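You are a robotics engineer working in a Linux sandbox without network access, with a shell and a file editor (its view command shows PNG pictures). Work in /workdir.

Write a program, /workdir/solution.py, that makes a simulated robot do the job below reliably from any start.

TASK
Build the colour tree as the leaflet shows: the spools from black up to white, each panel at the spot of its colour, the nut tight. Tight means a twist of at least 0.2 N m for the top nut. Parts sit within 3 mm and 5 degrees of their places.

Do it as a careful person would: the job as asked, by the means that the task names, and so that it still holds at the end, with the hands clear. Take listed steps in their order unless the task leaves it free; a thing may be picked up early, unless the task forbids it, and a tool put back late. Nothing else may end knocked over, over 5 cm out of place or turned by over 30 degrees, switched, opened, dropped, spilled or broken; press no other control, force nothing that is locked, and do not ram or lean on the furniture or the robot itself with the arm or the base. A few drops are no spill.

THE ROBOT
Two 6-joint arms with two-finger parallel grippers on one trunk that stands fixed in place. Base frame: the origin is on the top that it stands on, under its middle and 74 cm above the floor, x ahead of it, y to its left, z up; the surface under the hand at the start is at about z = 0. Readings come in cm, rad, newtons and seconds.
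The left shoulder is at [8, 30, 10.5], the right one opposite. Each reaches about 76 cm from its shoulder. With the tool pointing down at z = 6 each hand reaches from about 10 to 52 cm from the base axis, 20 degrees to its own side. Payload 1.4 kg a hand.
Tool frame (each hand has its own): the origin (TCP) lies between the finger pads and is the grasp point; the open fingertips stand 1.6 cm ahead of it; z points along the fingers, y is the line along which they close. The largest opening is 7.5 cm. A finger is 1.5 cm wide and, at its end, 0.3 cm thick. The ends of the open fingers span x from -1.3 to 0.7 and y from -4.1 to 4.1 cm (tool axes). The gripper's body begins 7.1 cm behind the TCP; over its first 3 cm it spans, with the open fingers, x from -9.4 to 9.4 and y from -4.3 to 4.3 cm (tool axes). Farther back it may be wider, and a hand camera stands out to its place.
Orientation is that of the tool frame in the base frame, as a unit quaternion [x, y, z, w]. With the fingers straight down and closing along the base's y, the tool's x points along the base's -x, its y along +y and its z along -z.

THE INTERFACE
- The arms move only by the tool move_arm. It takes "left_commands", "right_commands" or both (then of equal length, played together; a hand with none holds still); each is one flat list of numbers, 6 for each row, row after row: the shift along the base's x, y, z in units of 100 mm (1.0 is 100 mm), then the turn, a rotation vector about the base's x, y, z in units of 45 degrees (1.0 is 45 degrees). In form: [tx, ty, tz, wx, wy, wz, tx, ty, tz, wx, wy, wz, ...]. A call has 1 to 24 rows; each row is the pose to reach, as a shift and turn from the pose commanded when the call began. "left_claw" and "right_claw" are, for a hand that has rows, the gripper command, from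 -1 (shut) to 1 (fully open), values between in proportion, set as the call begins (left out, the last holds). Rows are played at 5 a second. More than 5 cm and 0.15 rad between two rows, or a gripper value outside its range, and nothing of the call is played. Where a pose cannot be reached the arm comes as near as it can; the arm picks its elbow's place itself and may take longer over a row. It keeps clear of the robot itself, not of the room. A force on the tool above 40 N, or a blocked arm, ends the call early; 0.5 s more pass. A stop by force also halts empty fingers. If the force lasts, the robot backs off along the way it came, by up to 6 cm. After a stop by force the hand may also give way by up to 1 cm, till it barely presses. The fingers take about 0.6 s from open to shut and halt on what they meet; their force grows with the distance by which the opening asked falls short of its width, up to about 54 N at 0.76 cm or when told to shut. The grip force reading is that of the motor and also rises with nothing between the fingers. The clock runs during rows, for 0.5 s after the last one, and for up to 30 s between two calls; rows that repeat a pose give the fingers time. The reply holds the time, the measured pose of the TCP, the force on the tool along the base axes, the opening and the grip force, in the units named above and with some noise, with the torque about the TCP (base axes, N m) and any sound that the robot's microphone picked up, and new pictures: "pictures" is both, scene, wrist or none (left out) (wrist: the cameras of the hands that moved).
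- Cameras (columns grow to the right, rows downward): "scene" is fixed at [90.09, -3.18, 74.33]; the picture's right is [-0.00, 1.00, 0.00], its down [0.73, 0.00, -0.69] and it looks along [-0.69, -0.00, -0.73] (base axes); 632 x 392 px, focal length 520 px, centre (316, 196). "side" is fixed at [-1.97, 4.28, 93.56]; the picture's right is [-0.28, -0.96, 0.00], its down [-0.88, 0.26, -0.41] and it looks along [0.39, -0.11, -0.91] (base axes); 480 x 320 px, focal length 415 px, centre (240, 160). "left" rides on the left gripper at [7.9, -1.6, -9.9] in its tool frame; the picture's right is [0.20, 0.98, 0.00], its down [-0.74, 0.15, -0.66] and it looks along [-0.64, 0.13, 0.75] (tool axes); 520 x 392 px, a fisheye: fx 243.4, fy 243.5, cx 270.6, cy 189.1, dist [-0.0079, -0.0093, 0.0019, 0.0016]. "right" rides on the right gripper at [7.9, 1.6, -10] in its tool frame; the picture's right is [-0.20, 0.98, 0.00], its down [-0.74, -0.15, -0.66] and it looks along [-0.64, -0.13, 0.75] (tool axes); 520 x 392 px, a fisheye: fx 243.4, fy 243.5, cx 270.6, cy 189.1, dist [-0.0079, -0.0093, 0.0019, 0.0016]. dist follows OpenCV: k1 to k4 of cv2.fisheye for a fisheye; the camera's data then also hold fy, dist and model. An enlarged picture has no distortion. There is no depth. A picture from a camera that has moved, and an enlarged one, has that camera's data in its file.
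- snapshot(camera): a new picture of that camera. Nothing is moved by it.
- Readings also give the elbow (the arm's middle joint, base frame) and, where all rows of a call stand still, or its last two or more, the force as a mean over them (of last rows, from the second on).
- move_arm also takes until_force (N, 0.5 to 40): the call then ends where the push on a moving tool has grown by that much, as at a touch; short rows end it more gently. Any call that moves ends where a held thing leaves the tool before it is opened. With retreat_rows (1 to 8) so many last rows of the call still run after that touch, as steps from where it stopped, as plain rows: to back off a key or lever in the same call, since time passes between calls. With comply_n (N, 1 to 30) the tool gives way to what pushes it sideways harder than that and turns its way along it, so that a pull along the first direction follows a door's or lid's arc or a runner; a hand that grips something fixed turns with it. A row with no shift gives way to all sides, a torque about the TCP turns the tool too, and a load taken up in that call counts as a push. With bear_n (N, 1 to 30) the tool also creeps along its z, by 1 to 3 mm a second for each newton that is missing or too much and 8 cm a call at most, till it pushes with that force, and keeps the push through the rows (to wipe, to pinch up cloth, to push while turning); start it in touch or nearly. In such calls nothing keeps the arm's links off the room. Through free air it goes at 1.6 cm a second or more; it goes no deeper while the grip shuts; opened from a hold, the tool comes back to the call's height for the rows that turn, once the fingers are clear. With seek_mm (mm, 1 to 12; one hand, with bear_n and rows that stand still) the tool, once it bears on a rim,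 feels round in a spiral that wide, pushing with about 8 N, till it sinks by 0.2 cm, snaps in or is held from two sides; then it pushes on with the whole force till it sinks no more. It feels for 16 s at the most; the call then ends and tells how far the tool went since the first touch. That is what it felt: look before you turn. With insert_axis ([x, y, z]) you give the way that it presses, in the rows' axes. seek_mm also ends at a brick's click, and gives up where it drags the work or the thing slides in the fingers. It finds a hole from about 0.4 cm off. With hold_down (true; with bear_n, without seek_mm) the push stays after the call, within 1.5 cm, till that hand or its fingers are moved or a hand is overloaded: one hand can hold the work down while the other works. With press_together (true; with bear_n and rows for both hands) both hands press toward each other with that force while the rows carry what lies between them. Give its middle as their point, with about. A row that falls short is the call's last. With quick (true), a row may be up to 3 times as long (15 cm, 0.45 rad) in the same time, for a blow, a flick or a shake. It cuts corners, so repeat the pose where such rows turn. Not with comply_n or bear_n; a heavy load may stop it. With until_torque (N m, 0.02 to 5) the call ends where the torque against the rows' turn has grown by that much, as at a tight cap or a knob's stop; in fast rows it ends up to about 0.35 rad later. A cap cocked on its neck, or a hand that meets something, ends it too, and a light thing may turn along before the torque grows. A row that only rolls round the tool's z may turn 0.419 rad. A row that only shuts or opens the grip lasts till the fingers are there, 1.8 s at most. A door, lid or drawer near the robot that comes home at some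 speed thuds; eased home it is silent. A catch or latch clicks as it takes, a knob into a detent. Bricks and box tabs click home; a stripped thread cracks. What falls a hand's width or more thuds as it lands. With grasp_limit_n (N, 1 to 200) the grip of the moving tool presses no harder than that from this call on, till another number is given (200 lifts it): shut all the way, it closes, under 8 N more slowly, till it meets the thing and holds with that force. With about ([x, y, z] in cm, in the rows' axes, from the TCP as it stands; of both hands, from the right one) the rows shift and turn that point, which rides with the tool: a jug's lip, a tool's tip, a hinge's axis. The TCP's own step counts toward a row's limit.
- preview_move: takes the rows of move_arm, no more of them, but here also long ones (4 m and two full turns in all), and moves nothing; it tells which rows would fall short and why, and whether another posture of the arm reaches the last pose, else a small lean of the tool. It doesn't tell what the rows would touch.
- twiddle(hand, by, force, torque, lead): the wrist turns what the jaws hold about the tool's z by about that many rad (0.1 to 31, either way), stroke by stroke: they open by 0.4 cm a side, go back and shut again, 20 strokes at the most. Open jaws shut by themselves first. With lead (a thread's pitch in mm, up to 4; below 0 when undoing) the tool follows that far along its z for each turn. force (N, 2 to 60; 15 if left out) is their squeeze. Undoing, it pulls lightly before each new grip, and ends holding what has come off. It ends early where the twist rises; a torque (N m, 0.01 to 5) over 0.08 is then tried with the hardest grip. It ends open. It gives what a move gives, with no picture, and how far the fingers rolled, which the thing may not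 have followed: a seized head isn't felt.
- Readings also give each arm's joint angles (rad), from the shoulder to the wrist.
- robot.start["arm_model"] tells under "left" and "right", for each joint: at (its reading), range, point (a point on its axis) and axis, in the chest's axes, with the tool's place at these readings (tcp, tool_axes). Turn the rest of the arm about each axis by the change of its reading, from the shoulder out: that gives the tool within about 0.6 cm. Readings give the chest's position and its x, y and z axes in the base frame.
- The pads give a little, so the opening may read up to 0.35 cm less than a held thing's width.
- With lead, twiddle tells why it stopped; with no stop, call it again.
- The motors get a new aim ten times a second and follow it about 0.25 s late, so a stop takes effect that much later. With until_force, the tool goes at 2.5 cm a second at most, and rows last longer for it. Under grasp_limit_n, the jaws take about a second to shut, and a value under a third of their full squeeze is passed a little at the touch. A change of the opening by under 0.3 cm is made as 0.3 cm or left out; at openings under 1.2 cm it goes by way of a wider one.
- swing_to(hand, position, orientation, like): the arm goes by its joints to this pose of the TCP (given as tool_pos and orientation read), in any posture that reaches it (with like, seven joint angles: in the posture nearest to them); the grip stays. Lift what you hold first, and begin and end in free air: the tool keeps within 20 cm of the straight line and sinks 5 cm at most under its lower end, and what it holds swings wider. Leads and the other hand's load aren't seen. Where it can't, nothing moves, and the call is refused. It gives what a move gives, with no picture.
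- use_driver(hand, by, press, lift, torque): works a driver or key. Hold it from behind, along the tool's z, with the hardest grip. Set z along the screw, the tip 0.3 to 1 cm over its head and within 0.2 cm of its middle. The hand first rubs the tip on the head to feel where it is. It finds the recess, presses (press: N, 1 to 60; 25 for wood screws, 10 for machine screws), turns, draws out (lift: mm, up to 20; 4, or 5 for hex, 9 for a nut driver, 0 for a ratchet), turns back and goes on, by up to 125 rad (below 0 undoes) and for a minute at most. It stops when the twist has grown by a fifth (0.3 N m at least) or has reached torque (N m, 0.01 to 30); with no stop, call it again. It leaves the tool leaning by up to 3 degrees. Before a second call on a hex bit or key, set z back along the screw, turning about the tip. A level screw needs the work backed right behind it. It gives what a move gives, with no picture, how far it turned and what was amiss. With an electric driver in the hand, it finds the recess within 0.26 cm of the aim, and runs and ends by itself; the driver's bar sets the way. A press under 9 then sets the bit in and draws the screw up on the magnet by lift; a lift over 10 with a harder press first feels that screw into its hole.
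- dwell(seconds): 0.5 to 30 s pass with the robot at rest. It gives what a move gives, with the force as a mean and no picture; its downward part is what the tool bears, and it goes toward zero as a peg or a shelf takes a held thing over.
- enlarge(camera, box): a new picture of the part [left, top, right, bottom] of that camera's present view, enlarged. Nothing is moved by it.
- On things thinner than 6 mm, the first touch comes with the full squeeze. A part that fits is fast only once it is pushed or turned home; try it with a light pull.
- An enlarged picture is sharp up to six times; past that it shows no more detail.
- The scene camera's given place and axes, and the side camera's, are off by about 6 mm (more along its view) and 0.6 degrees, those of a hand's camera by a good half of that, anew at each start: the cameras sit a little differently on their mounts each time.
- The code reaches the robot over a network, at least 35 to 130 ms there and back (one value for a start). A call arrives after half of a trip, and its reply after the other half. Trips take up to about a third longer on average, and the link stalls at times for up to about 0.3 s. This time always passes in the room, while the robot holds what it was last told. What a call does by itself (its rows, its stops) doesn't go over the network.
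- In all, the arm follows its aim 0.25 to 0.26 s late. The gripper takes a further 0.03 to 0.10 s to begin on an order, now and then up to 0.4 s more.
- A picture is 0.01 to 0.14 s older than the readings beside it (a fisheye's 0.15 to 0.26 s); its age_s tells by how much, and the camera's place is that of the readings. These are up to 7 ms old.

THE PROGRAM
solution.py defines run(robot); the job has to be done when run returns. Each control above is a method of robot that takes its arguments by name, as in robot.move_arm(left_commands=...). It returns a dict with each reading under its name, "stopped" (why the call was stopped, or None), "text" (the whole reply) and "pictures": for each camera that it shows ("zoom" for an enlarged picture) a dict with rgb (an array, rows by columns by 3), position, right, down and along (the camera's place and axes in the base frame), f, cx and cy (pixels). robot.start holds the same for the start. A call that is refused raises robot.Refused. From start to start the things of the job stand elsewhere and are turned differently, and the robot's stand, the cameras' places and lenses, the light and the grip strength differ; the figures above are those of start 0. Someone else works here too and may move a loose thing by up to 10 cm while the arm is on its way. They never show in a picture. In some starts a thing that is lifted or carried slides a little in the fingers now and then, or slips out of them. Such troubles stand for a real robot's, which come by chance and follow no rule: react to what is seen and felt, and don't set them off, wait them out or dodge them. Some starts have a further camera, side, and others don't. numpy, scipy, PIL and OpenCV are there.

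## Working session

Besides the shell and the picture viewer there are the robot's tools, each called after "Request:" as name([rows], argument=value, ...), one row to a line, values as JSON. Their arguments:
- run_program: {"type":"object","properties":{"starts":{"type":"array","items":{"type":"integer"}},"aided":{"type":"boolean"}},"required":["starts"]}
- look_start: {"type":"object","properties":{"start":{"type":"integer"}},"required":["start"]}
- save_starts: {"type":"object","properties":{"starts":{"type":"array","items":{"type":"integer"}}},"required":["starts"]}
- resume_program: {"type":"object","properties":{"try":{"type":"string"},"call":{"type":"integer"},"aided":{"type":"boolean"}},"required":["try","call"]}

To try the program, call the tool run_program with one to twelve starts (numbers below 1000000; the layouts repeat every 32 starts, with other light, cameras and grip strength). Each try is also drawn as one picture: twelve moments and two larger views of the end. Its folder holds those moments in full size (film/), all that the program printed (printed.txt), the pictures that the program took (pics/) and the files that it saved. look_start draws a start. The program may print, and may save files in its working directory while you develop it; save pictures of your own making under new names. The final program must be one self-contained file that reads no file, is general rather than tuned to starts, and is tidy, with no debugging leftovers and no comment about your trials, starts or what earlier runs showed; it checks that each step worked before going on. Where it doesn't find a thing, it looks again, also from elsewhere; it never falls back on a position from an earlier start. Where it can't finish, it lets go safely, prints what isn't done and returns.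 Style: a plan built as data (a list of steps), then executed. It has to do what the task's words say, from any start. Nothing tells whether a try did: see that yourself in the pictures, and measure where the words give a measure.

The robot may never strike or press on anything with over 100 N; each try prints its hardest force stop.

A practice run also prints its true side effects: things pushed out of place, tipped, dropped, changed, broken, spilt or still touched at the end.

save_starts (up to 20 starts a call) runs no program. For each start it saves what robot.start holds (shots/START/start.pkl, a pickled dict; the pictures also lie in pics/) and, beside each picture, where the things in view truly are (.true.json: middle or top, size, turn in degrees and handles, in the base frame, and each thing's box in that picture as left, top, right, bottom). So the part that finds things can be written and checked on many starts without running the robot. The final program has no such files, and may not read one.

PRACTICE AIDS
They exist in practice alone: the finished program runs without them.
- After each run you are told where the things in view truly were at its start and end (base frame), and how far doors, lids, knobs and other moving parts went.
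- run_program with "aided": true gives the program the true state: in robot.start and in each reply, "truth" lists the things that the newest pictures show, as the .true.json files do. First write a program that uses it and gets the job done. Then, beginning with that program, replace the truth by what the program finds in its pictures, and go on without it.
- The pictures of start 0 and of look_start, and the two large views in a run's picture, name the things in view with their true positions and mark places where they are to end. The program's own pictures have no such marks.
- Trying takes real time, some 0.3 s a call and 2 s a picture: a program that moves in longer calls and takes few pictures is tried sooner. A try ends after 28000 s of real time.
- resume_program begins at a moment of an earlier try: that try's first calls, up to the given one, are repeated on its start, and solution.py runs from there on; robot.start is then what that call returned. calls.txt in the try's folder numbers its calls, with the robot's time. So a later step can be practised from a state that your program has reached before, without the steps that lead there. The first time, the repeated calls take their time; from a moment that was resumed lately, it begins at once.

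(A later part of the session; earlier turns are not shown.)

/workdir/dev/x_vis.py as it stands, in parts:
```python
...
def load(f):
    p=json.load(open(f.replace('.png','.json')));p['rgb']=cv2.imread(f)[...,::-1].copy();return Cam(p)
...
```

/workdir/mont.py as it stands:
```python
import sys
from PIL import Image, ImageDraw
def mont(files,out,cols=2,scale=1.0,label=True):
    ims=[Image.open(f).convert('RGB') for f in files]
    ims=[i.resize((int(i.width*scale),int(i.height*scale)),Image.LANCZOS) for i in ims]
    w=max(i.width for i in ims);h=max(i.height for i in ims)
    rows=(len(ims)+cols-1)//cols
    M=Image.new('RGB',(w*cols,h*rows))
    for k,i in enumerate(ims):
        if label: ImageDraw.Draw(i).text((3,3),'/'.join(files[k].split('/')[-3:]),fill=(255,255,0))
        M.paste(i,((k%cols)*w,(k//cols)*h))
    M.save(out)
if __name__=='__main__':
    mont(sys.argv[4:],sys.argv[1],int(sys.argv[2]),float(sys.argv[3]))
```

```bash
cd /workdir; cat src/d_vision.py; cat dev/lib.py dev/dbg.py
```

```text
# ---------------------------------------------------------------- pictures

class View:
    """A picture with its camera. `fix` takes the camera's given pose to the believed one."""

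    def __init__(self, picture, fix=np.eye(4)):
        self.rgb = np.ascontiguousarray(picture['rgb'], np.float32)
        u, _, v = np.linalg.svd(np.c_[picture['right'], picture['down'], picture['along']])
        self.given = pose(picture['position'], u @ v)
        self.T = fix @ self.given
        self.f = np.array([picture['f'], picture.get('fy', picture['f'])], float)
        self.c = np.array([picture['cx'], picture['cy']]) - 0.5
        self.bend = np.r_[picture['dist'][::-1], 1] if picture.get('model') == 'fisheye' else None
        self.size = np.array(self.rgb.shape[1::-1])
        self.smooth = cv2.GaussianBlur(self.rgb, (0, 0), 0.7)

    @property
    def eye(self):
        return self.T[:3, 3]

    def pixel(self, points):
        P = (np.asarray(points, float) - self.eye) @ self.T[:3, :3]
        if self.bend is None:
            return P[..., :2] / np.maximum(P[..., 2:], 1e-3) * self.f + self.c
        r = norm(P[..., :2], axis=-1, keepdims=True) + 1e-9
        a = np.arctan2(r, P[..., 2:])
        return P[..., :2] / r * a * np.polyval(self.bend, a * a) * self.f + self.c

    def ray(self, pixels):
        m = (np.asarray(pixels, float) - self.c) / self.f
        if self.bend is None:
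            return unit(np.concatenate([m, np.ones_like(m[..., :1])], -1)) @ self.T[:3, :3].T
        a = d = norm(m, axis=-1, keepdims=True) + 1e-9
        for _ in range(4):
            a = d / np.polyval(self.bend, a * a)
        return np.concatenate([m / d * np.sin(a), np.cos(a)], -1) @ self.T[:3, :3].T

    def on_level(self, pixels, z):
        d = self.ray(pixels)
        return self.eye + d * (z - self.eye[2]) / np.minimum(d[..., 2:], -1e-3)

    def holds(self, pixels, margin=2):
        inside = ((pixels > margin) & (pixels < self.size - 1 - margin)).all(-1)
        if self.bend is not None:
            inside &= norm(pixels - self.size / 2, axis=-1) < 0.485 * self.size[0]
        return inside

    def colour(self, pixels, image=None):
        uv = np.asarray(pixels, np.float32)
        flat = uv.reshape(-1, uv.shape[-2], 2)
        got = cv2.remap(self.smooth if image is None else image, flat, None, cv2.INTER_LINEAR,
                        borderMode=cv2.BORDER_REPLICATE)
        return got.reshape(uv.shape[:-1] + got.shape[2:])


def brightness(rgb):
    return np.log(rgb.mean(-1) + 10)


def likeness(rgb, colour):
    """How much of the colour there is in each pixel, from 0 to 1."""
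    hsv = cv2.cvtColor(np.float32(rgb).reshape(-1, 1, 3), cv2.COLOR_RGB2HSV).reshape(rgb.shape)
    off = (hsv[..., 0] - HUE[colour] + 180) % 360 - 180
    width = 14 if colour in COLOURS[:3] else 35
    return hsv[..., 1] * hsv[..., 2] / (hsv[..., 2] + 12) * np.exp(-0.5 * (off / width) ** 2)


def contrast(kind, inner, outer):
    """How well two colours suit the two sides of an edge of this kind; about 1 is good."""
    if kind in COLOURS:
        return (likeness(inner, kind) - likeness(outer, kind)) / 0.2
    if kind == 'any':
        step = np.log(inner + 10) - np.log(outer + 10)
        return np.hypot(step.mean(-1), 2 * (step[..., 0] - step[..., 2])) / 0.2
    step = brightness(inner) - brightness(outer)
    return dict(spot=step / 0.4, light=step / 0.12, dark=-step / 0.2)[kind]


# ---------------------------------------------------------------- edge models
# An edge is (kind, points, tangents, outward directions), in the frame of its thing.

def line_edge(kind, a, b, outward, step=0.4):
    a, b = np.array(a, float), np.array(b, float)
    n = max(2, int(round(norm(b - a) / step)))
    P = a + (b - a) * ((np.arange(n) + 0.75) / (n + 0.5))[:, None]
    return kind, P, np.tile(unit(b - a), (n, 1)), np.tile(np.array(outward, float), (n, 1))


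def ring_edge(kind, centre, radius, n, keep=None):
    a = (np.arange(n) + 0.5) * 2 * np.pi / n
    out = np.c_[np.cos(a), np.sin(a), np.zeros(n)]
    P = np.array(centre, float) + radius * out
    use = np.ones(n, bool) if keep is None else keep(P, out)
    return kind, P[use], np.cross(Z, out)[use], out[use]


def flank_edges(eye, radius, z0, z1, step=0.3):
    """The two outlines of an upright cylinder round the z axis."""
    half = np.arccos(min(1, radius / norm(eye[:2])))
    outs = [rz(heading(eye) + side * half) @ X for side in (-1, 1)]
    return [line_edge('any', o * radius + z0 * Z, o * radius + z1 * Z, o, step) for o in outs]


def foot_edges(eye):
    edges = [ring_edge('any', FOOT_H * Z, FOOT_R - 0.08, 60, lambda P, o: ((eye - P) * o).sum(1) < -4),
             ring_edge('dark', 0.1 * Z, FOOT_R, 40, lambda P, o: ((eye - P) * o).sum(1) > 2)]
    for k in range(6):
        u, v = rz(k * np.pi / 3)[:, :2].T
        mid, along, across = u * SLOT_AT + FOOT_H * Z, u * SLOT_L / 2, v * SLOT_W / 2
        edges.append(ring_edge('spot', u * SPOT_AT + (FOOT_H + 0.02) * Z, SPOT_R, 16))
        for s in (-1, 1):
            edges.append(line_edge('dark', mid - along + s * across, mid + along + s * across, s * v))
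            edges.append(line_edge('dark', mid + s * along - across / 2, mid + s * along + across / 2, s * u))
    return edges


def rod_edges(eye, bare_from):
    """The rod above the height up to which it is covered, with its end face."""
    edges = [ring_edge('any', ROD_TOP * Z, 0.3, 12)]
    if bare_from < ROD_TOP - 1.8:
        edges += flank_edges(eye, ROD_R, bare_from + 0.3, ROD_TOP - 1.4, 0.4)
    return edges + flank_edges(eye, ROD_R - 0.03, max(bare_from, ROD_TOP - 1.3), ROD_TOP - 0.3, 0.2)


def panel_edges(colour, eye):
    """The outline of a panel as seen from eye, and the pale lines between its cells."""
    near = np.sign(eye[1]) * THICK / 2 * Y
    face_seen = abs(eye[1]) > THICK / 2
    corners = np.insert(panel_outline(colour), 1, 0, axis=1)
    sides = list(zip(corners, np.roll(corners, -1, 0)))
    normals = [np.cross(Y, unit(b - a)) for a, b in sides]
    seen = [(eye - a) @ n > 0 for (a, _), n in zip(sides, normals)]
    edges = []
    for i, ((a, b), n) in enumerate(zip(sides, normals)):
        if seen[i]:
            edges.append(line_edge(colour, a - near, b - near, -unit(near) + n))
        if seen[i] != face_seen:
            edges.append(line_edge(colour, a + near, b + near, unit(near) + n))
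        if seen[i] != seen[i - 1]:
            edges.append(line_edge(colour, a - 0.8 * near, a + 0.8 * near, n + normals[i - 1], 0.13))
    if face_seen:
        cells, x0 = CELLS[colour], -TAB_W / 2
        for row in range(1, 5):
            a = np.array([x0, 0, TAB_H + row * CELL_H]) + near
            edges.append(line_edge('line', a + 0.2 * X, a + (min(cells[row - 1:row + 1]) * CELL_W - 0.2) * X, Z, 0.6))
        if abs(unit(eye - 7 * Z)[1]) > 0.3:
            for row, col in itertools.product(range(5), range(1, 5)):
                if col < cells[row]:
                    a = np.array([x0 + col * CELL_W, 0, TAB_H + row * CELL_H]) + near
                    edges.append(line_edge('line', a + 0.3 * Z, a + (CELL_H - 0.3) * Z, X, 0.9))
    return edges


# ---------------------------------------------------------------- fitting models to pictures

def hidden(points, eye, solids, slack=0.12):
    """Which points lie behind any of the solids, each a pose and planes (n, d) with n.x <= d."""
    out = np.zeros(len(points), bool)
    ends = points + unit(eye - points) * slack
    for T, planes in solids:
        back = inv(T)
        a, b = at(back, ends), at(back, eye)
        rate = (b - a) @ planes[:, :3].T
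        rate[np.abs(rate) < 1e-9] = 1e-9
        t = (planes[:, 3] - a @ planes[:, :3].T) / rate
        out |= np.where(rate < 0, t, 0).max(1).clip(0) < np.where(rate > 0, t, 1).min(1).clip(None, 1)
    return out


def box_planes(low, high, grow=0.0):
    return np.c_[np.r_[np.eye(3), -np.eye(3)], np.r_[high, -np.array(low)] + grow]


def drum_planes(radius, z0, z1):
    a = np.arange(12) * np.pi / 6
    return np.r_[np.c_[np.cos(a), np.sin(a), 0 * a, np.full(12, radius)], [[0, 0, 1, z1], [0, 0, -1, -z0]]]


class Samples:
    """The visible edge points of a model in one view, with how a nudge moves them."""

    def __init__(self, view, model, T, blockers):
        edges, own = model(at(inv(T), view.eye))
        kinds = np.concatenate([[e[0]] * len(e[1]) for e in edges])
        P, D, O = (np.concatenate([e[k] for e in edges]) for k in (1, 2, 3))
        P, D, O = at(T, P), D @ T[:3, :3].T, O @ T[:3, :3].T
        uv = view.pixel(P)
        use = view.holds(uv, 4) & ((P - view.eye) @ view.T[:3, 2] > 1)
        use[use] = ~hidden(P[use], view.eye, [(T, planes) for planes in own] + list(blockers))
        P, D, O, self.uv, self.kinds = P[use], D[use], O[use], uv[use], kinds[use]
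        slope = np.stack([view.pixel(P + 0.01 * e) - self.uv for e in np.eye(3)], -1) / 0.01
        self.along = unit(np.einsum('nij,nj->ni', slope, D))
        across = self.along[:, ::-1] * [1, -1]
        self.out = across * np.where(np.einsum('ni,nij,nj->n', across, slope, O) < 0, -1, 1)[:, None]
        self.J2 = np.concatenate([np.cross((P - T[:3, 3])[:, None], slope), slope], -1)
        self.J = np.einsum('ni,nij->nj', self.out, self.J2)
        self.view = view

    def response(self, uv, width, image=None):
        """How well the picture suits each edge if it lay at uv (points, trials, 2)."""
        step = self.out[:, None] * width
        inner, outer = self.view.colour(uv - step, image), self.view.colour(uv + step, image)
        got = np.zeros(uv.shape[:2], np.float32)
        for kind in set(self.kinds):
            k = self.kinds == kind
            if kind == 'line':
                middle = self.view.colour(uv[k], image)
                got[k] = (np.log(middle.min(-1) + 10) - np.log(np.maximum(inner[k], outer[k]).min(-1) + 10)) / 0.15
            else:
                got[k] = contrast(kind, inner[k], outer[k])
        return got.clip(0, 1)

    def candidates(self, reach, count=3):
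        """The best few edges along each point's normal: offsets in pixels, and weights."""
        s = np.arange(-reach - 1, reach + 1.1, 0.5)
        uv = self.uv[:, None] + self.out[:, None] * s[:, None]
        rgb = sum(self.view.colour(uv + self.along[:, None] * k) for k in (-1.2, 0, 1.2)) / 3
        slope = norm(np.roll(rgb, -1, 1) - np.roll(rgb, 1, 1), axis=-1)
        slope = np.where((self.kinds == 'line')[:, None], rgb.min(-1), slope)
        a, b, c = slope[:, 1:-3], slope[:, 2:-2], slope[:, 3:-1]
        near_best = cv2.dilate(slope, np.ones((1, 9), np.uint8))[:, 2:-2]
        uv = uv[:, 2:-2]
        weight = self.response(uv, 2.0) * ((b >= a) & (b > c)) * self.view.holds(uv) * (b / (near_best + 1e-6)) ** 2
        offset = s[2:-2] + 0.25 * (a - c) / np.minimum(a - 2 * b + c, -1e-6)
        best = np.argsort(-weight * (1 - 0.2 * np.abs(s[2:-2]) / reach), 1)[:, :count]
        return np.take_along_axis(offset, best, 1), np.take_along_axis(weight, best, 1)


class Fit:
    """A pose found in pictures: `support` is the share of its visible edges that were met."""

    def __init__(self, T, cov, met=0.0, count=0, score=-np.inf):
        self.T, self.cov, self.count, self.score = T, cov, count, score
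        self.support = met / max(count, 1)


def rough_poses(view, model, T, cov, blockers, count):
    """Slides the model over the picture and returns the poses at its best few places."""
    s = Samples(view, model, T, blockers)
    if len(s.uv) < 8:
        return []
    J = s.J2.mean(0)
    spread = J @ cov @ J.T
    reach = np.minimum(3 * np.sqrt(np.diag(spread)), 160)
    if reach.max() < 5:
        return []
    step = max(1.5, np.sqrt(reach.prod()) / 24)
    grid = np.stack(np.meshgrid(*[np.arange(-r, r + step, step) for r in reach]), -1)
    nudges = grid.reshape(-1, 2) @ (cov @ J.T @ np.linalg.inv(spread)).T
    uv = s.uv[:, None] + np.einsum('nij,kj->nki', s.J2, nudges)
    image = cv2.GaussianBlur(view.rgb, (0, 0), 0.5 * step)
    score = (s.response(uv, max(2.0, step), image) * view.holds(uv)).sum(0).reshape(grid.shape[:2])
    peaks = np.flatnonzero(score >= cv2.dilate(score, np.ones((5, 5), np.uint8)))
    return [nudged(T, nudges[k]) for k in peaks[np.argsort(-score.ravel()[peaks])][:count]]


def polish(views, model, T, prior, cov, blockers, reaches):
    """Pulls the model onto the edges near it, from many slightly different beginnings."""
    info = np.linalg.inv(cov)
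    rng = np.random.default_rng(0)
    for reach in reaches:
        found = [s for s in (Samples(v, model, T, blockers) for v in views) if len(s.uv)]
        if sum(len(s.uv) for s in found) < 8:
            return Fit(prior, cov)
        J = np.concatenate([s.J for s in found])
        offset, weight = map(np.concatenate, zip(*[s.candidates(reach) for s in found]))
        home = gap(prior, T)
        wide = np.linalg.cholesky(np.linalg.inv(info + J.T @ J / len(J) * (5 / reach) ** 2))
        d = rng.standard_normal((24 if reach > 4 else 1, 6)) @ wide.T
        d[0] = 0
        for sigma in np.geomspace(max(1.0, reach / 3), 0.7, 8):
            miss = offset - (d @ J.T)[..., None]
            w = weight * np.exp(-0.5 * (miss / sigma) ** 2)
            w = w / (w.sum(-1, keepdims=True) + 0.3) * 0.3 / sigma ** 2
            H = (J.T * w.sum(-1)[:, None]) @ J + info
            d = np.linalg.solve(H, ((w * offset).sum(-1) @ J + info @ home)[..., None])[..., 0]
        met = (weight * np.exp(-0.5 * (offset - (d @ J.T)[..., None]) ** 2)).max(-1).sum(-1)
        score = met - np.einsum('ki,ij,kj->k', d - home, info, d - home)
        k = score.argmax()
        T = nudged(T, d[k])
    return Fit(T, np.linalg.inv(H[k]), met[k], len(J), score[k])


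def fit(views, model, prior, cov, blockers=(), tries=3):
    """The pose near `prior` at which a model suits the views best. The widest view comes first."""
    starts = [prior] + (rough_poses(views[0], model, prior, cov, blockers, tries) if tries else [])
    best = max((polish(views[:1], model, T, prior, cov, blockers, (9, 4)) for T in starts), key=lambda f: f.score)
    return polish(views, model, best.T, prior, cov, blockers, (8, 4, 3) if len(views) > 1 else (3,))

import glob as _g
for _f in sorted(_g.glob('/workdir/src/*.py'))+['/workdir/dev/dbg.py']:exec(compile(open(_f).read(),_f,'exec'))
import pickle,json,glob,time,sys
def draw(view,model,T,blockers=(),scale=1,im=None,col=None):
    if im is None:im=cv2.resize(np.uint8(np.clip(255*(view.rgb/255)**.8,0,255)),None,fx=scale,fy=scale,interpolation=cv2.INTER_CUBIC)
    s=Samples(view,model,T,blockers)
    if len(s.uv):
        o,w=s.candidates(3);m=(w*np.exp(-.5*o**2)).max(1)
        for u,k in zip(s.uv,m):
            cv2.circle(im,tuple(np.int32(((u+.5)*scale-.5)*16)),16,col or ((0,255,0) if k>.5 else (255,255,0) if k>.2 else (255,0,255)),-1,cv2.LINE_AA,4)
    return im
def sheet(ims,path,cols=3):
    h=max(i.shape[0] for i in ims);w=max(i.shape[1] for i in ims);rows=(len(ims)+cols-1)//cols
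    M=np.zeros((h*rows,w*cols,3),np.uint8)
    for k,i in enumerate(ims):M[k//cols*h:k//cols*h+i.shape[0],k%cols*w:k%cols*w+i.shape[1]]=i
    cv2.imwrite(path,M[...,::-1])
np.set_printoptions(precision=2,suppress=True,linewidth=170)
```

```bash
cd /workdir; cat dev/x_base.py; cat dev/m7.py
```

```text
import numpy as np, pickle, time, os
from scipy.spatial.transform import Rotation as Rot
BASE={'left':np.array([6.,30.,10.5]),'right':np.array([6.,-30.,10.5])}
WRIST=np.array([-4.4,0,-16.63])
L1,L2,L3,BEND=26.4,25.225,7.4,0.2402
LO=np.array([-2.58,-1.535,0.035,-1.535,-1.535,-2.059]);HI=np.array([2.58,2.059,3.054,1.535,1.535,2.059])
def rx(a):c,s=np.cos(a),np.sin(a);return np.array([[1,0,0],[0,c,-s],[0,s,c]])
def ry(a):c,s=np.cos(a),np.sin(a);return np.array([[c,0,s],[0,1,0],[-s,0,c]])
def rz(a):c,s=np.cos(a),np.sin(a);return np.array([[c,-s,0],[s,c,0],[0,0,1]])
def pose(R,p):
    T=np.eye(4);T[:3,:3]=R;T[:3,3]=p;return T
def fk(h,q):
    R=rz(q[0]);p=BASE[h]+R@[2,0,0]
    R=R@ry(q[1]);p=p+R[:,2]*L1
    R=R@ry(q[2]);p=p+R@ry(-BEND)[:,2]*L2
    R=R@ry(q[3]);p=p+R[:,2]*L3
    R=R@rx(q[4])@rz(q[5])
    return pose(R,p-R@WRIST)
def ik(h,T):
    R=T[:3,:3];w=T[:3,3]+R@WRIST-BASE[h]
    q0=np.arctan2(w[1],w[0]);M=rz(-q0)@R
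    pitch=np.arctan2(M[0,2],M[2,2])%(2*np.pi)
    q4=-np.arcsin(M[1,2]);q5=np.arctan2(M[1,0],M[1,1])
    r=np.hypot(w[0],w[1])-2-L3*np.sin(pitch);z=w[2]-L3*np.cos(pitch)
    c=(r*r+z*z-L1*L1-L2*L2)/(2*L1*L2)
    if abs(c)>1:return None
    e=np.arccos(c);q1=np.arctan2(r,z)-np.arctan2(L2*np.sin(e),L1+L2*c)
    q=np.array([q0,q1,e+BEND,pitch-q1-e-BEND,q4,q5])
    return q
def ok(q):return q is not None and (q>LO).all() and (q<HI).all()
def tool(p,yaw,tilt,roll=0):
    return pose(rz(np.radians(yaw))@ry(np.pi-np.radians(tilt))@rz(np.radians(roll)),p)
class Bot:
    def __init__(s,robot):
        s.r=robot;s.last=robot.start;s.log=[('start',{},robot.start)]
        s.cmd={h:s.read(h) for h in BASE}
    def read(s,h):return pose(Rot.from_quat(s.last[h+'_orientation']).as_matrix(),s.last[h+'_tool_pos'])
    def call(s,name,**k):
        r=getattr(s.r,name)(**k)
        s.log.append((name,dict(k,cmd={h:s.cmd[h].copy() for h in BASE},reading={a:b for a,b in s.last.items() if a not in('pictures','arm_model')}),r))
        if 'left_tool_pos' in r:s.last=r
        if r.get('stopped'):print('STOP',r['stopped'])
        return r
    def rows(s,h,path,claw=None,**k):
        for i in range(0,len(path),24):
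            c=s.cmd[h];rows=[]
            for T in path[i:i+24]:
                rows+=list((T[:3,3]-c[:3,3])/10)+list(Rot.from_matrix(T[:3,:3]@c[:3,:3].T).as_rotvec()/(np.pi/4))
            a={h+'_commands':[float(x) for x in rows]}
            if claw is not None:a[h+'_claw']=claw
            s.cmd[h]=T
            r=s.call('move_arm',**a,**k)
        return r
    def line(s,h,T,step=3,**k):
        c=s.cmd[h];w=Rot.from_matrix(T[:3,:3]@c[:3,:3].T).as_rotvec();d=T[:3,3]-c[:3,3]
        n=max(1,int(np.ceil(max(np.linalg.norm(d)/step,np.linalg.norm(w)/.12))))
        return s.rows(h,[pose(Rot.from_rotvec(w*(i+1)/n).as_matrix()@c[:3,:3],c[:3,3]+d*(i+1)/n) for i in range(n)],**k)
    def err(s,h):
        a=s.read(h);c=s.cmd[h]
        return np.round(a[:3,3]-c[:3,3],2),np.round(np.degrees(Rot.from_matrix(a[:3,:3]@c[:3,:3].T).as_rotvec()),1)
    def save(s,name):
        pickle.dump(s.log,open(name,'wb'))
exec(open('dev/lib.py').read())
from scipy.optimize import least_squares
sys.path.insert(0,'dev');import x_base as K
cal=pickle.load(open('/tmp/cal.pkl','rb'))
def frames(h,q):
    R=rz(q[0]);p=K.BASE[h]+R@[2,0,0];ax=[Z,R[:,1],R[:,1],R[:,1]];pt=[K.BASE[h],p]
    R=R@ry(q[1]);p=p+R[:,2]*K.L1;pt.append(p)
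    R=R@ry(q[2]);p=p+R@ry(-K.BEND)[:,2]*K.L2;pt.append(p)
    R=R@ry(q[3]);p=p+R[:,2]*K.L3;pt+=[p,p];ax.append(R[:,0]);R=R@rx(q[4]);ax.append(R[:,2])
    return np.array(ax),np.array(pt)
for (run,h),D in cal.items():
    D=[d for d in D if d['sup']>.8];A=[];b=[];W=[]
    Tt=[pose(d['reading'][h+'_tool_pos'],Rotation.from_quat(d['reading'][h+'_orientation']).as_matrix()) for d in D]
    M=[inv(t)@d['given'] for t,d in zip(Tt,D)];print(run,h,len(D),'mount',np.mean([m[:3,3] for m in M],0),np.std([m[:3,3] for m in M],0))
    for d,t in zip(D,Tt):
        q=K.ik(h,t);ax,pt=frames(h,q);C=d['given'];J=np.c_[ax,np.cross(ax,C[:3,3]-pt)].T
        Jm=np.zeros((6,6));Jm[:3,:3]=Jm[3:,3:]=C[:3,:3]
        com=[(pt[1]+pt[2])/2,(pt[2]+pt[3])/2,pt[4],at(t,[-4,0,-9])];m=[1.2,1.,.5,.7];first=[1,2,3,5]
        tau=np.array([sum(mm*ax[j]@np.cross(c-pt[j],-Z)*.0981 for c,mm,f in zip(com,m,first) if f>=j) for j in range(6)])
        d['tau']=tau;d['q']=q
        Jb=np.array([np.r_[e,np.cross(e,C[:3,3]-K.BASE[h])] for e in (X,Y)]+[np.r_[0,0,0,e] for e in (X,Y,Z)]).T
        A.append(np.c_[J,Jm,(J*tau)[:,1:],(J*np.tanh(tau/.03))[:,4:],Jb,J*np.sin(q),J*np.cos(q)]);b.append(gap(d['C'],C))
        S=np.eye(6);S[3:,:3]=-np.cross(np.eye(3),C[:3,3]-d['Ff'][:3,3]);W.append(np.linalg.cholesky(np.linalg.inv(S@d['cov']@S.T*4+np.diag([.1*DEG]*3+[.03]*3)**2)).T)
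    sig=np.r_[[2*DEG]*6,[.35*DEG]*3,[.3]*3,[.5*DEG]*5,[1*DEG]*2,[.3*DEG]*2,[.1]*3,[.5*DEG]*12]
    for n in (12,17,19,24,36):
        a=np.concatenate([w@x[:,:n] for w,x in zip(W,A)]);y=np.concatenate([w@x for w,x in zip(W,b)])
        x=np.linalg.solve(a.T@a+np.diag(sig[:n]**-2),a.T@y);r=np.array([bb-aa[:,:n]@x for aa,bb in zip(A,b)])
        rt=np.array([e[3:]+np.cross(e[:3],t[:3,3]-d['given'][:3,3]) for e,t,d in zip(r,Tt,D)])
        print('  ',n,'chi',np.sqrt(np.mean((y-a@x)**2)).round(2),'rot',r[:,:3].std(0)/DEG,'tcp',rt.std(0))
        if n==19:print('      off',x[:6]/DEG,'mount',x[6:9]/DEG,x[9:12],'flex',x[12:17]/DEG,'play',x[17:19]/DEG);R19=np.c_[r[:,:3]/DEG,rt]
    if run=='006_start3' and h=='left':print(R19[1:11])
```

```bash
cd /workdir; ls shots/0 shots/0/pics; cat shots/0/pics/*scene*.true.json | head -c 3500; python3 mont.py /tmp/m.png 2 1 start0/pics/000_scene.png start0/pics/000_side.png start0/pics/000_left.png start0/pics/000_right.png
```

```text
shots/0:
pics
start.pkl

shots/0/pics:
000_left.json
000_left.png
000_left.true.json
000_right.json
000_right.png
000_right.true.json
000_scene.json
000_scene.png
000_scene.true.json
000_side.json
000_side.png
000_side.true.json
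{"time_s": 0.0, "things": [{"name": "colour tree foot", "centre": [40.0, -3.3, 8.2], "size": [16.0, 16.0, 16.3], "yaw": 161.0, "tilt": 0, "foot_top_z": [0.0, 16.3], "box": [271, 216, 368, 322]}, {"name": "black spool", "centre": [8.1, -11.7, 1.2], "size": [3.8, 3.6, 2.4], "yaw": -48.0, "tilt": 0, "foot_top_z": [0.0, 2.4], "box": [270, 140, 289, 160]}, {"name": "dark grey spool", "centre": [21.2, 2.6, 1.2], "size": [3.6, 3.4, 2.4], "yaw": 59.0, "tilt": 0, "foot_top_z": [0.0, 2.4], "box": [341, 185, 360, 206]}, {"name": "middle grey spool", "centre": [30.2, -26.7, 1.2], "size": [3.3, 3.1, 2.4], "yaw": -100.0, "tilt": 0, "foot_top_z": [0.0, 2.4], "box": [180, 220, 200, 242]}, {"name": "light grey spool", "centre": [15.1, -3.5, 1.2], "size": [3.0, 2.9, 2.4], "yaw": 4.0, "tilt": 0, "foot_top_z": [0.0, 2.4], "box": [311, 164, 326, 183]}, {"name": "white spool", "centre": [16.7, 9.6, 1.2], "size": [2.8, 2.7, 2.4], "yaw": -3.0, "tilt": 0, "foot_top_z": [0.0, 2.4], "box": [377, 170, 393, 188]}, {"name": "red colour panel", "centre": [43.7, -25.5, 7.4], "size": [7.5, 0.5, 13.5], "yaw": 11.0, "tilt": 2, "foot_top_z": [0.6, 14.1], "box": [166, 226, 182, 303]}, {"name": "orange colour panel", "centre": [44.5, 19.7, 7.4], "size": [7.5, 0.5, 13.5], "yaw": -33.0, "tilt": 2, "foot_top_z": [0.6, 14.1], "box": [458, 235, 492, 300]}, {"name": "yellow colour panel", "centre": [44.9, -31.6, 7.4], "size": [7.5, 0.5, 13.5], "yaw": 11.0, "tilt": 2, "foot_top_z": [0.6, 14.1], "box": [120, 232, 144, 302]}, {"name": "green colour panel", "centre": [42.5, -19.5, 7.4], "size": [7.5, 0.5, 13.5], "yaw": 11.0, "tilt": 2, "foot_top_z": [0.6, 14.1], "box": [208, 220, 221, 289]}, {"name": "blue colour panel", "centre": [41.1, 14.5, 7.4], "size": [7.5, 0.5, 13.5], "yaw": -33.0, "tilt": 2, "foot_top_z": [0.6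, 14.1], "box": [418, 218, 453, 289]}, {"name": "purple colour panel", "centre": [47.9, 25.1, 7.3], "size": [7.5, 0.5, 13.5], "yaw": -33.0, "tilt": 4, "foot_top_z": [0.6, 14.1], "box": [489, 276, 526, 334]}, {"name": "top disc", "centre": [25.2, 18.5, 0.4], "size": [5.6, 5.6, 0.8], "yaw": -100.0, "tilt": 0, "foot_top_z": [0.0, 0.8], "box": [420, 202, 451, 227]}, {"name": "top nut", "centre": [27.9, -36.2, 0.9], "size": [2.8, 2.8, 1.7], "yaw": -19.0, "tilt": 0, "foot_top_z": [0.0, 1.7], "box": [133, 214, 149, 228]}, {"name": "slotted stand", "centre": [43.3, 20.2, 1.1], "size": [9.5, 17.0, 2.2], "yaw": -33.0, "tilt": 0, "foot_top_z": [0.0, 2.2], "box": [403, 248, 526, 347]}, {"name": "slotted stand", "centre": [42.5, -26.0, 1.1], "size": [9.5, 17.0, 2.2], "yaw": 11.0, "tilt": 0, "foot_top_z": [0.0, 2.2], "box": [125, 255, 236, 326]}]}
```

View /tmp/m.png

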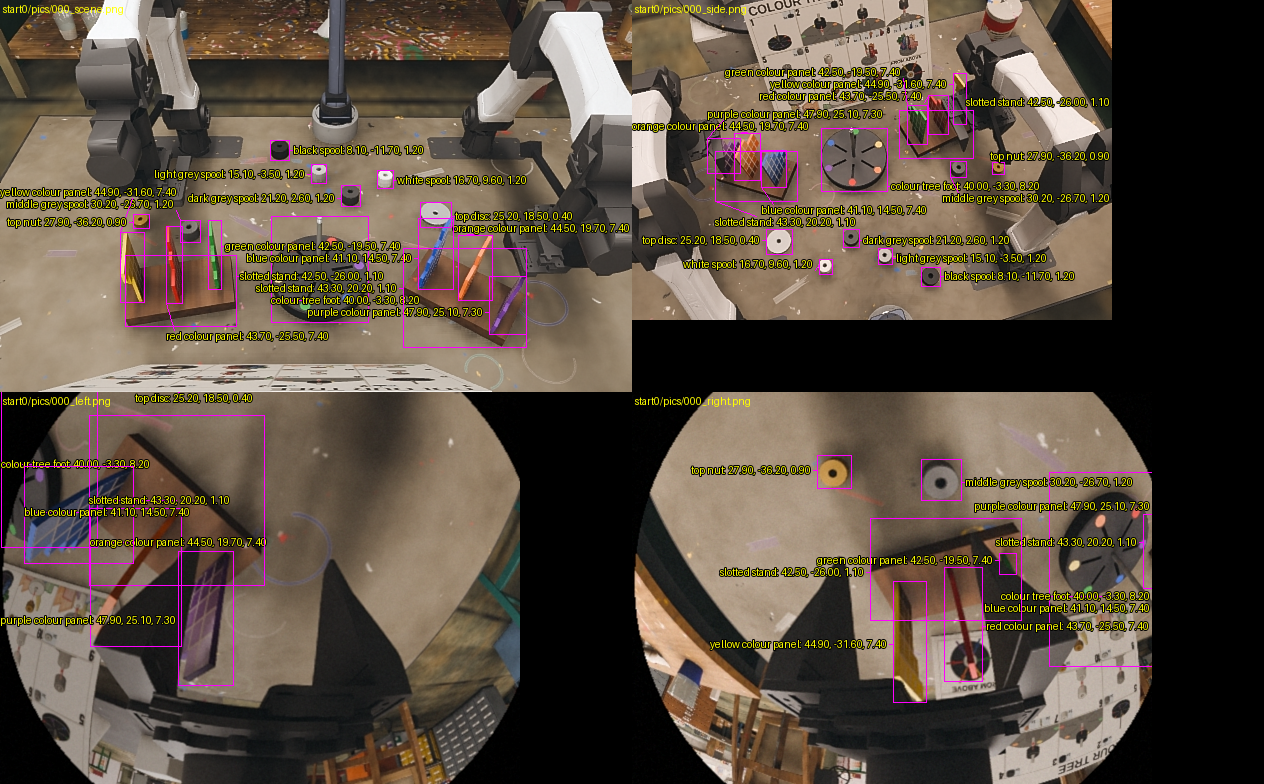

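```bash
cd /workdir; cat dev/x_tool.py; cat > /tmp/l.py <<'E'
import json,glob,pickle,numpy as np
names=set()
for s in range(16):
    th={}
    for f in glob.glob(f'shots/{s}/pics/*.true.json'):
        for t in json.load(open(f))['things']:th[t['name']+(str(round(t['centre'][1])) if 'stand' in t['name'] else '')]=t;names.add(t['name'])
    st=pickle.load(open(f'shots/{s}/start.pkl','rb'))
    print(s,len(th),[(k[:7],t['centre'][:2],t['yaw']) for k,t in th.items() if any(w in k for w in('foot','leaf','card','easel','sheet'))],'scene',np.round(st['pictures']['scene']['position']),st['pictures']['scene']['rgb'].shape[:2],round(st['pictures']['scene']['f']),'side',np.round(st['pictures']['side']['position']))
print(names)
E
python3 /tmp/l.py; ls runs/004_start0/pics | head -60 | tr '\n' ' '
```

```text
def zoom(b,cam,P,size,ref=None):
    c=Cam(b.log[0][2]['pictures'][cam]) if ref is None else ref
    u=c.px(P);r=size*c.f[0]/np.linalg.norm(np.array(P)-c.T[:3,3]);h,w=c.rgb.shape[:2];a=r*w/h
    box=[max(0,u[0]-a),max(0,u[1]-r),min(w,u[0]+a),min(h,u[1]+r)]
    return b.call('enlarge',camera=cam,box=[int(round(x)) for x in box])
def hzoom(b,h,P,size):
    c=Cam(b.call('snapshot',camera=h)['pictures'][h]);return zoom(b,h,P,size,c)
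def settle(b,h,T,n=2,**k):
    b.line(h,T,**k)
    for i in range(n):
        a=b.read(h);c=b.cmd[h]
        b.line(h,pose(T[:3,:3]@a[:3,:3].T@c[:3,:3],c[:3,3]+T[:3,3]-a[:3,3]))
def truth(b,name):
    r=b.call('snapshot',camera='scene')
    return [t for t in r['truth'] if name in t['name']][0]
0 16 [('colour ', [40.0, -3.3], 161.0)] scene [90. -3. 74.] (392, 632) 520 side [-2.  4. 94.]
1 16 [('colour ', [38.1, 9.5], -97.0)] scene [100.  -3.  65.] (392, 632) 538 side [ -8. -48.  74.]
2 16 [('colour ', [37.4, 19.3], 78.0), ('leaflet', [59.8, 12.2], -93.0)] scene [-34. -42.  65.] (392, 632) 538 side [-10. -15. 137.]
3 16 [('colour ', [32.0, 4.5], -79.0)] scene [109.  -9. 115.] (392, 632) 538 side [-3. 64. 89.]
4 16 [('colour ', [37.7, 8.6], -178.0)] scene [ 85. -15.  78.] (392, 632) 531 side [ -3. -18.  99.]
5 16 [('colour ', [34.0, 17.2], 86.0), ('leaflet', [64.9, 21.7], -90.0)] scene [-8. 53. 93.] (392, 632) 419 side [ 63.  31. 136.]
6 16 [('colour ', [20.6, -5.8], 175.0)] scene [ -56. -117.  113.] (392, 632) 538 side [  6.  -2. 104.]
7 16 [('colour ', [39.3, 13.4], 31.0)] scene [61. 75. 64.] (392, 632) 434 side [ -6.   8. 103.]
8 16 [('colour ', [36.7, -28.3], -16.0)] scene [-12.  31.  99.] (392, 632) 478 side [-11. -32. 111.]
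9 16 [('colour ', [34.0, 6.9], 87.0)] scene [115.  21. 103.] (392, 632) 538 side [  5. -10. 102.]
10 16 [('colour ', [38.7, -7.1], 8.0)] scene [ -30. -115.  117.] (392, 632) 538 side [ 2. 10. 97.]
11 16 [('colour ', [31.4, 11.7], -91.0)] scene [79. 23. 86.] (392, 632) 422 side [  8.  -4. 104.]
12 16 [('colour ', [38.7, 21.2], 173.0), ('leaflet', [59.6, 15.2], -91.0)] scene [ -2. -46.  88.] (392, 632) 538 side [-10.  35. 146.]
13 16 [('colour ', [41.4, 23.7], 88.0)] scene [-31. -44.  66.] (392, 632) 530 side [-15.  39. 137.]
14 16 [('colour ', [36.5, 1.8], -24.0)] scene [-34.  46. 120.] (392, 632) 538 side [ -7.  -8. 103.]
15 16 [('colour ', [33.4, 24.3], 84.0)] scene [-26. -53. 117.] (392, 632) 538 side [ 25.   6. 145.]
{'leaflet', 'orange colour panel', 'top disc', 'top nut', 'blue colour panel', 'white spool', 'slotted stand', 'middle grey spool', 'red colour panel', 'colour tree foot', 'black spool', 'paint pot', 'yellow colour panel', 'green colour panel', 'dark grey spool', 'purple colour panel', 'light grey spool'}
000_left.json 000_left.png 000_right.json 000_right.png 000_scene.json 000_scene.png 000_side.json 000_side.png 008_zoom.json 008_zoom.png 012_zoom.json 012_zoom.png 016_zoom.json 016_zoom.png 020_right.json 020_right.png 022_zoom.json 022_zoom.png 026_right.json 026_right.png 028_zoom.json 028_zoom.png 031_right.json 031_right.png 032_zoom.json 032_zoom.png 039_right.json 039_right.png 044_right.json 044_right.png 046_right.json 046_right.png 047_scene.json 047_scene.png 049_scene.json 049_scene.png 052_scene.json 052_scene.png 053_zoom.json 053_zoom.png 054_right.json 054_right.png 055_zoom.json 055_zoom.png 056_zoom.json 056_zoom.png 057_zoom.json 057_zoom.png 
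```

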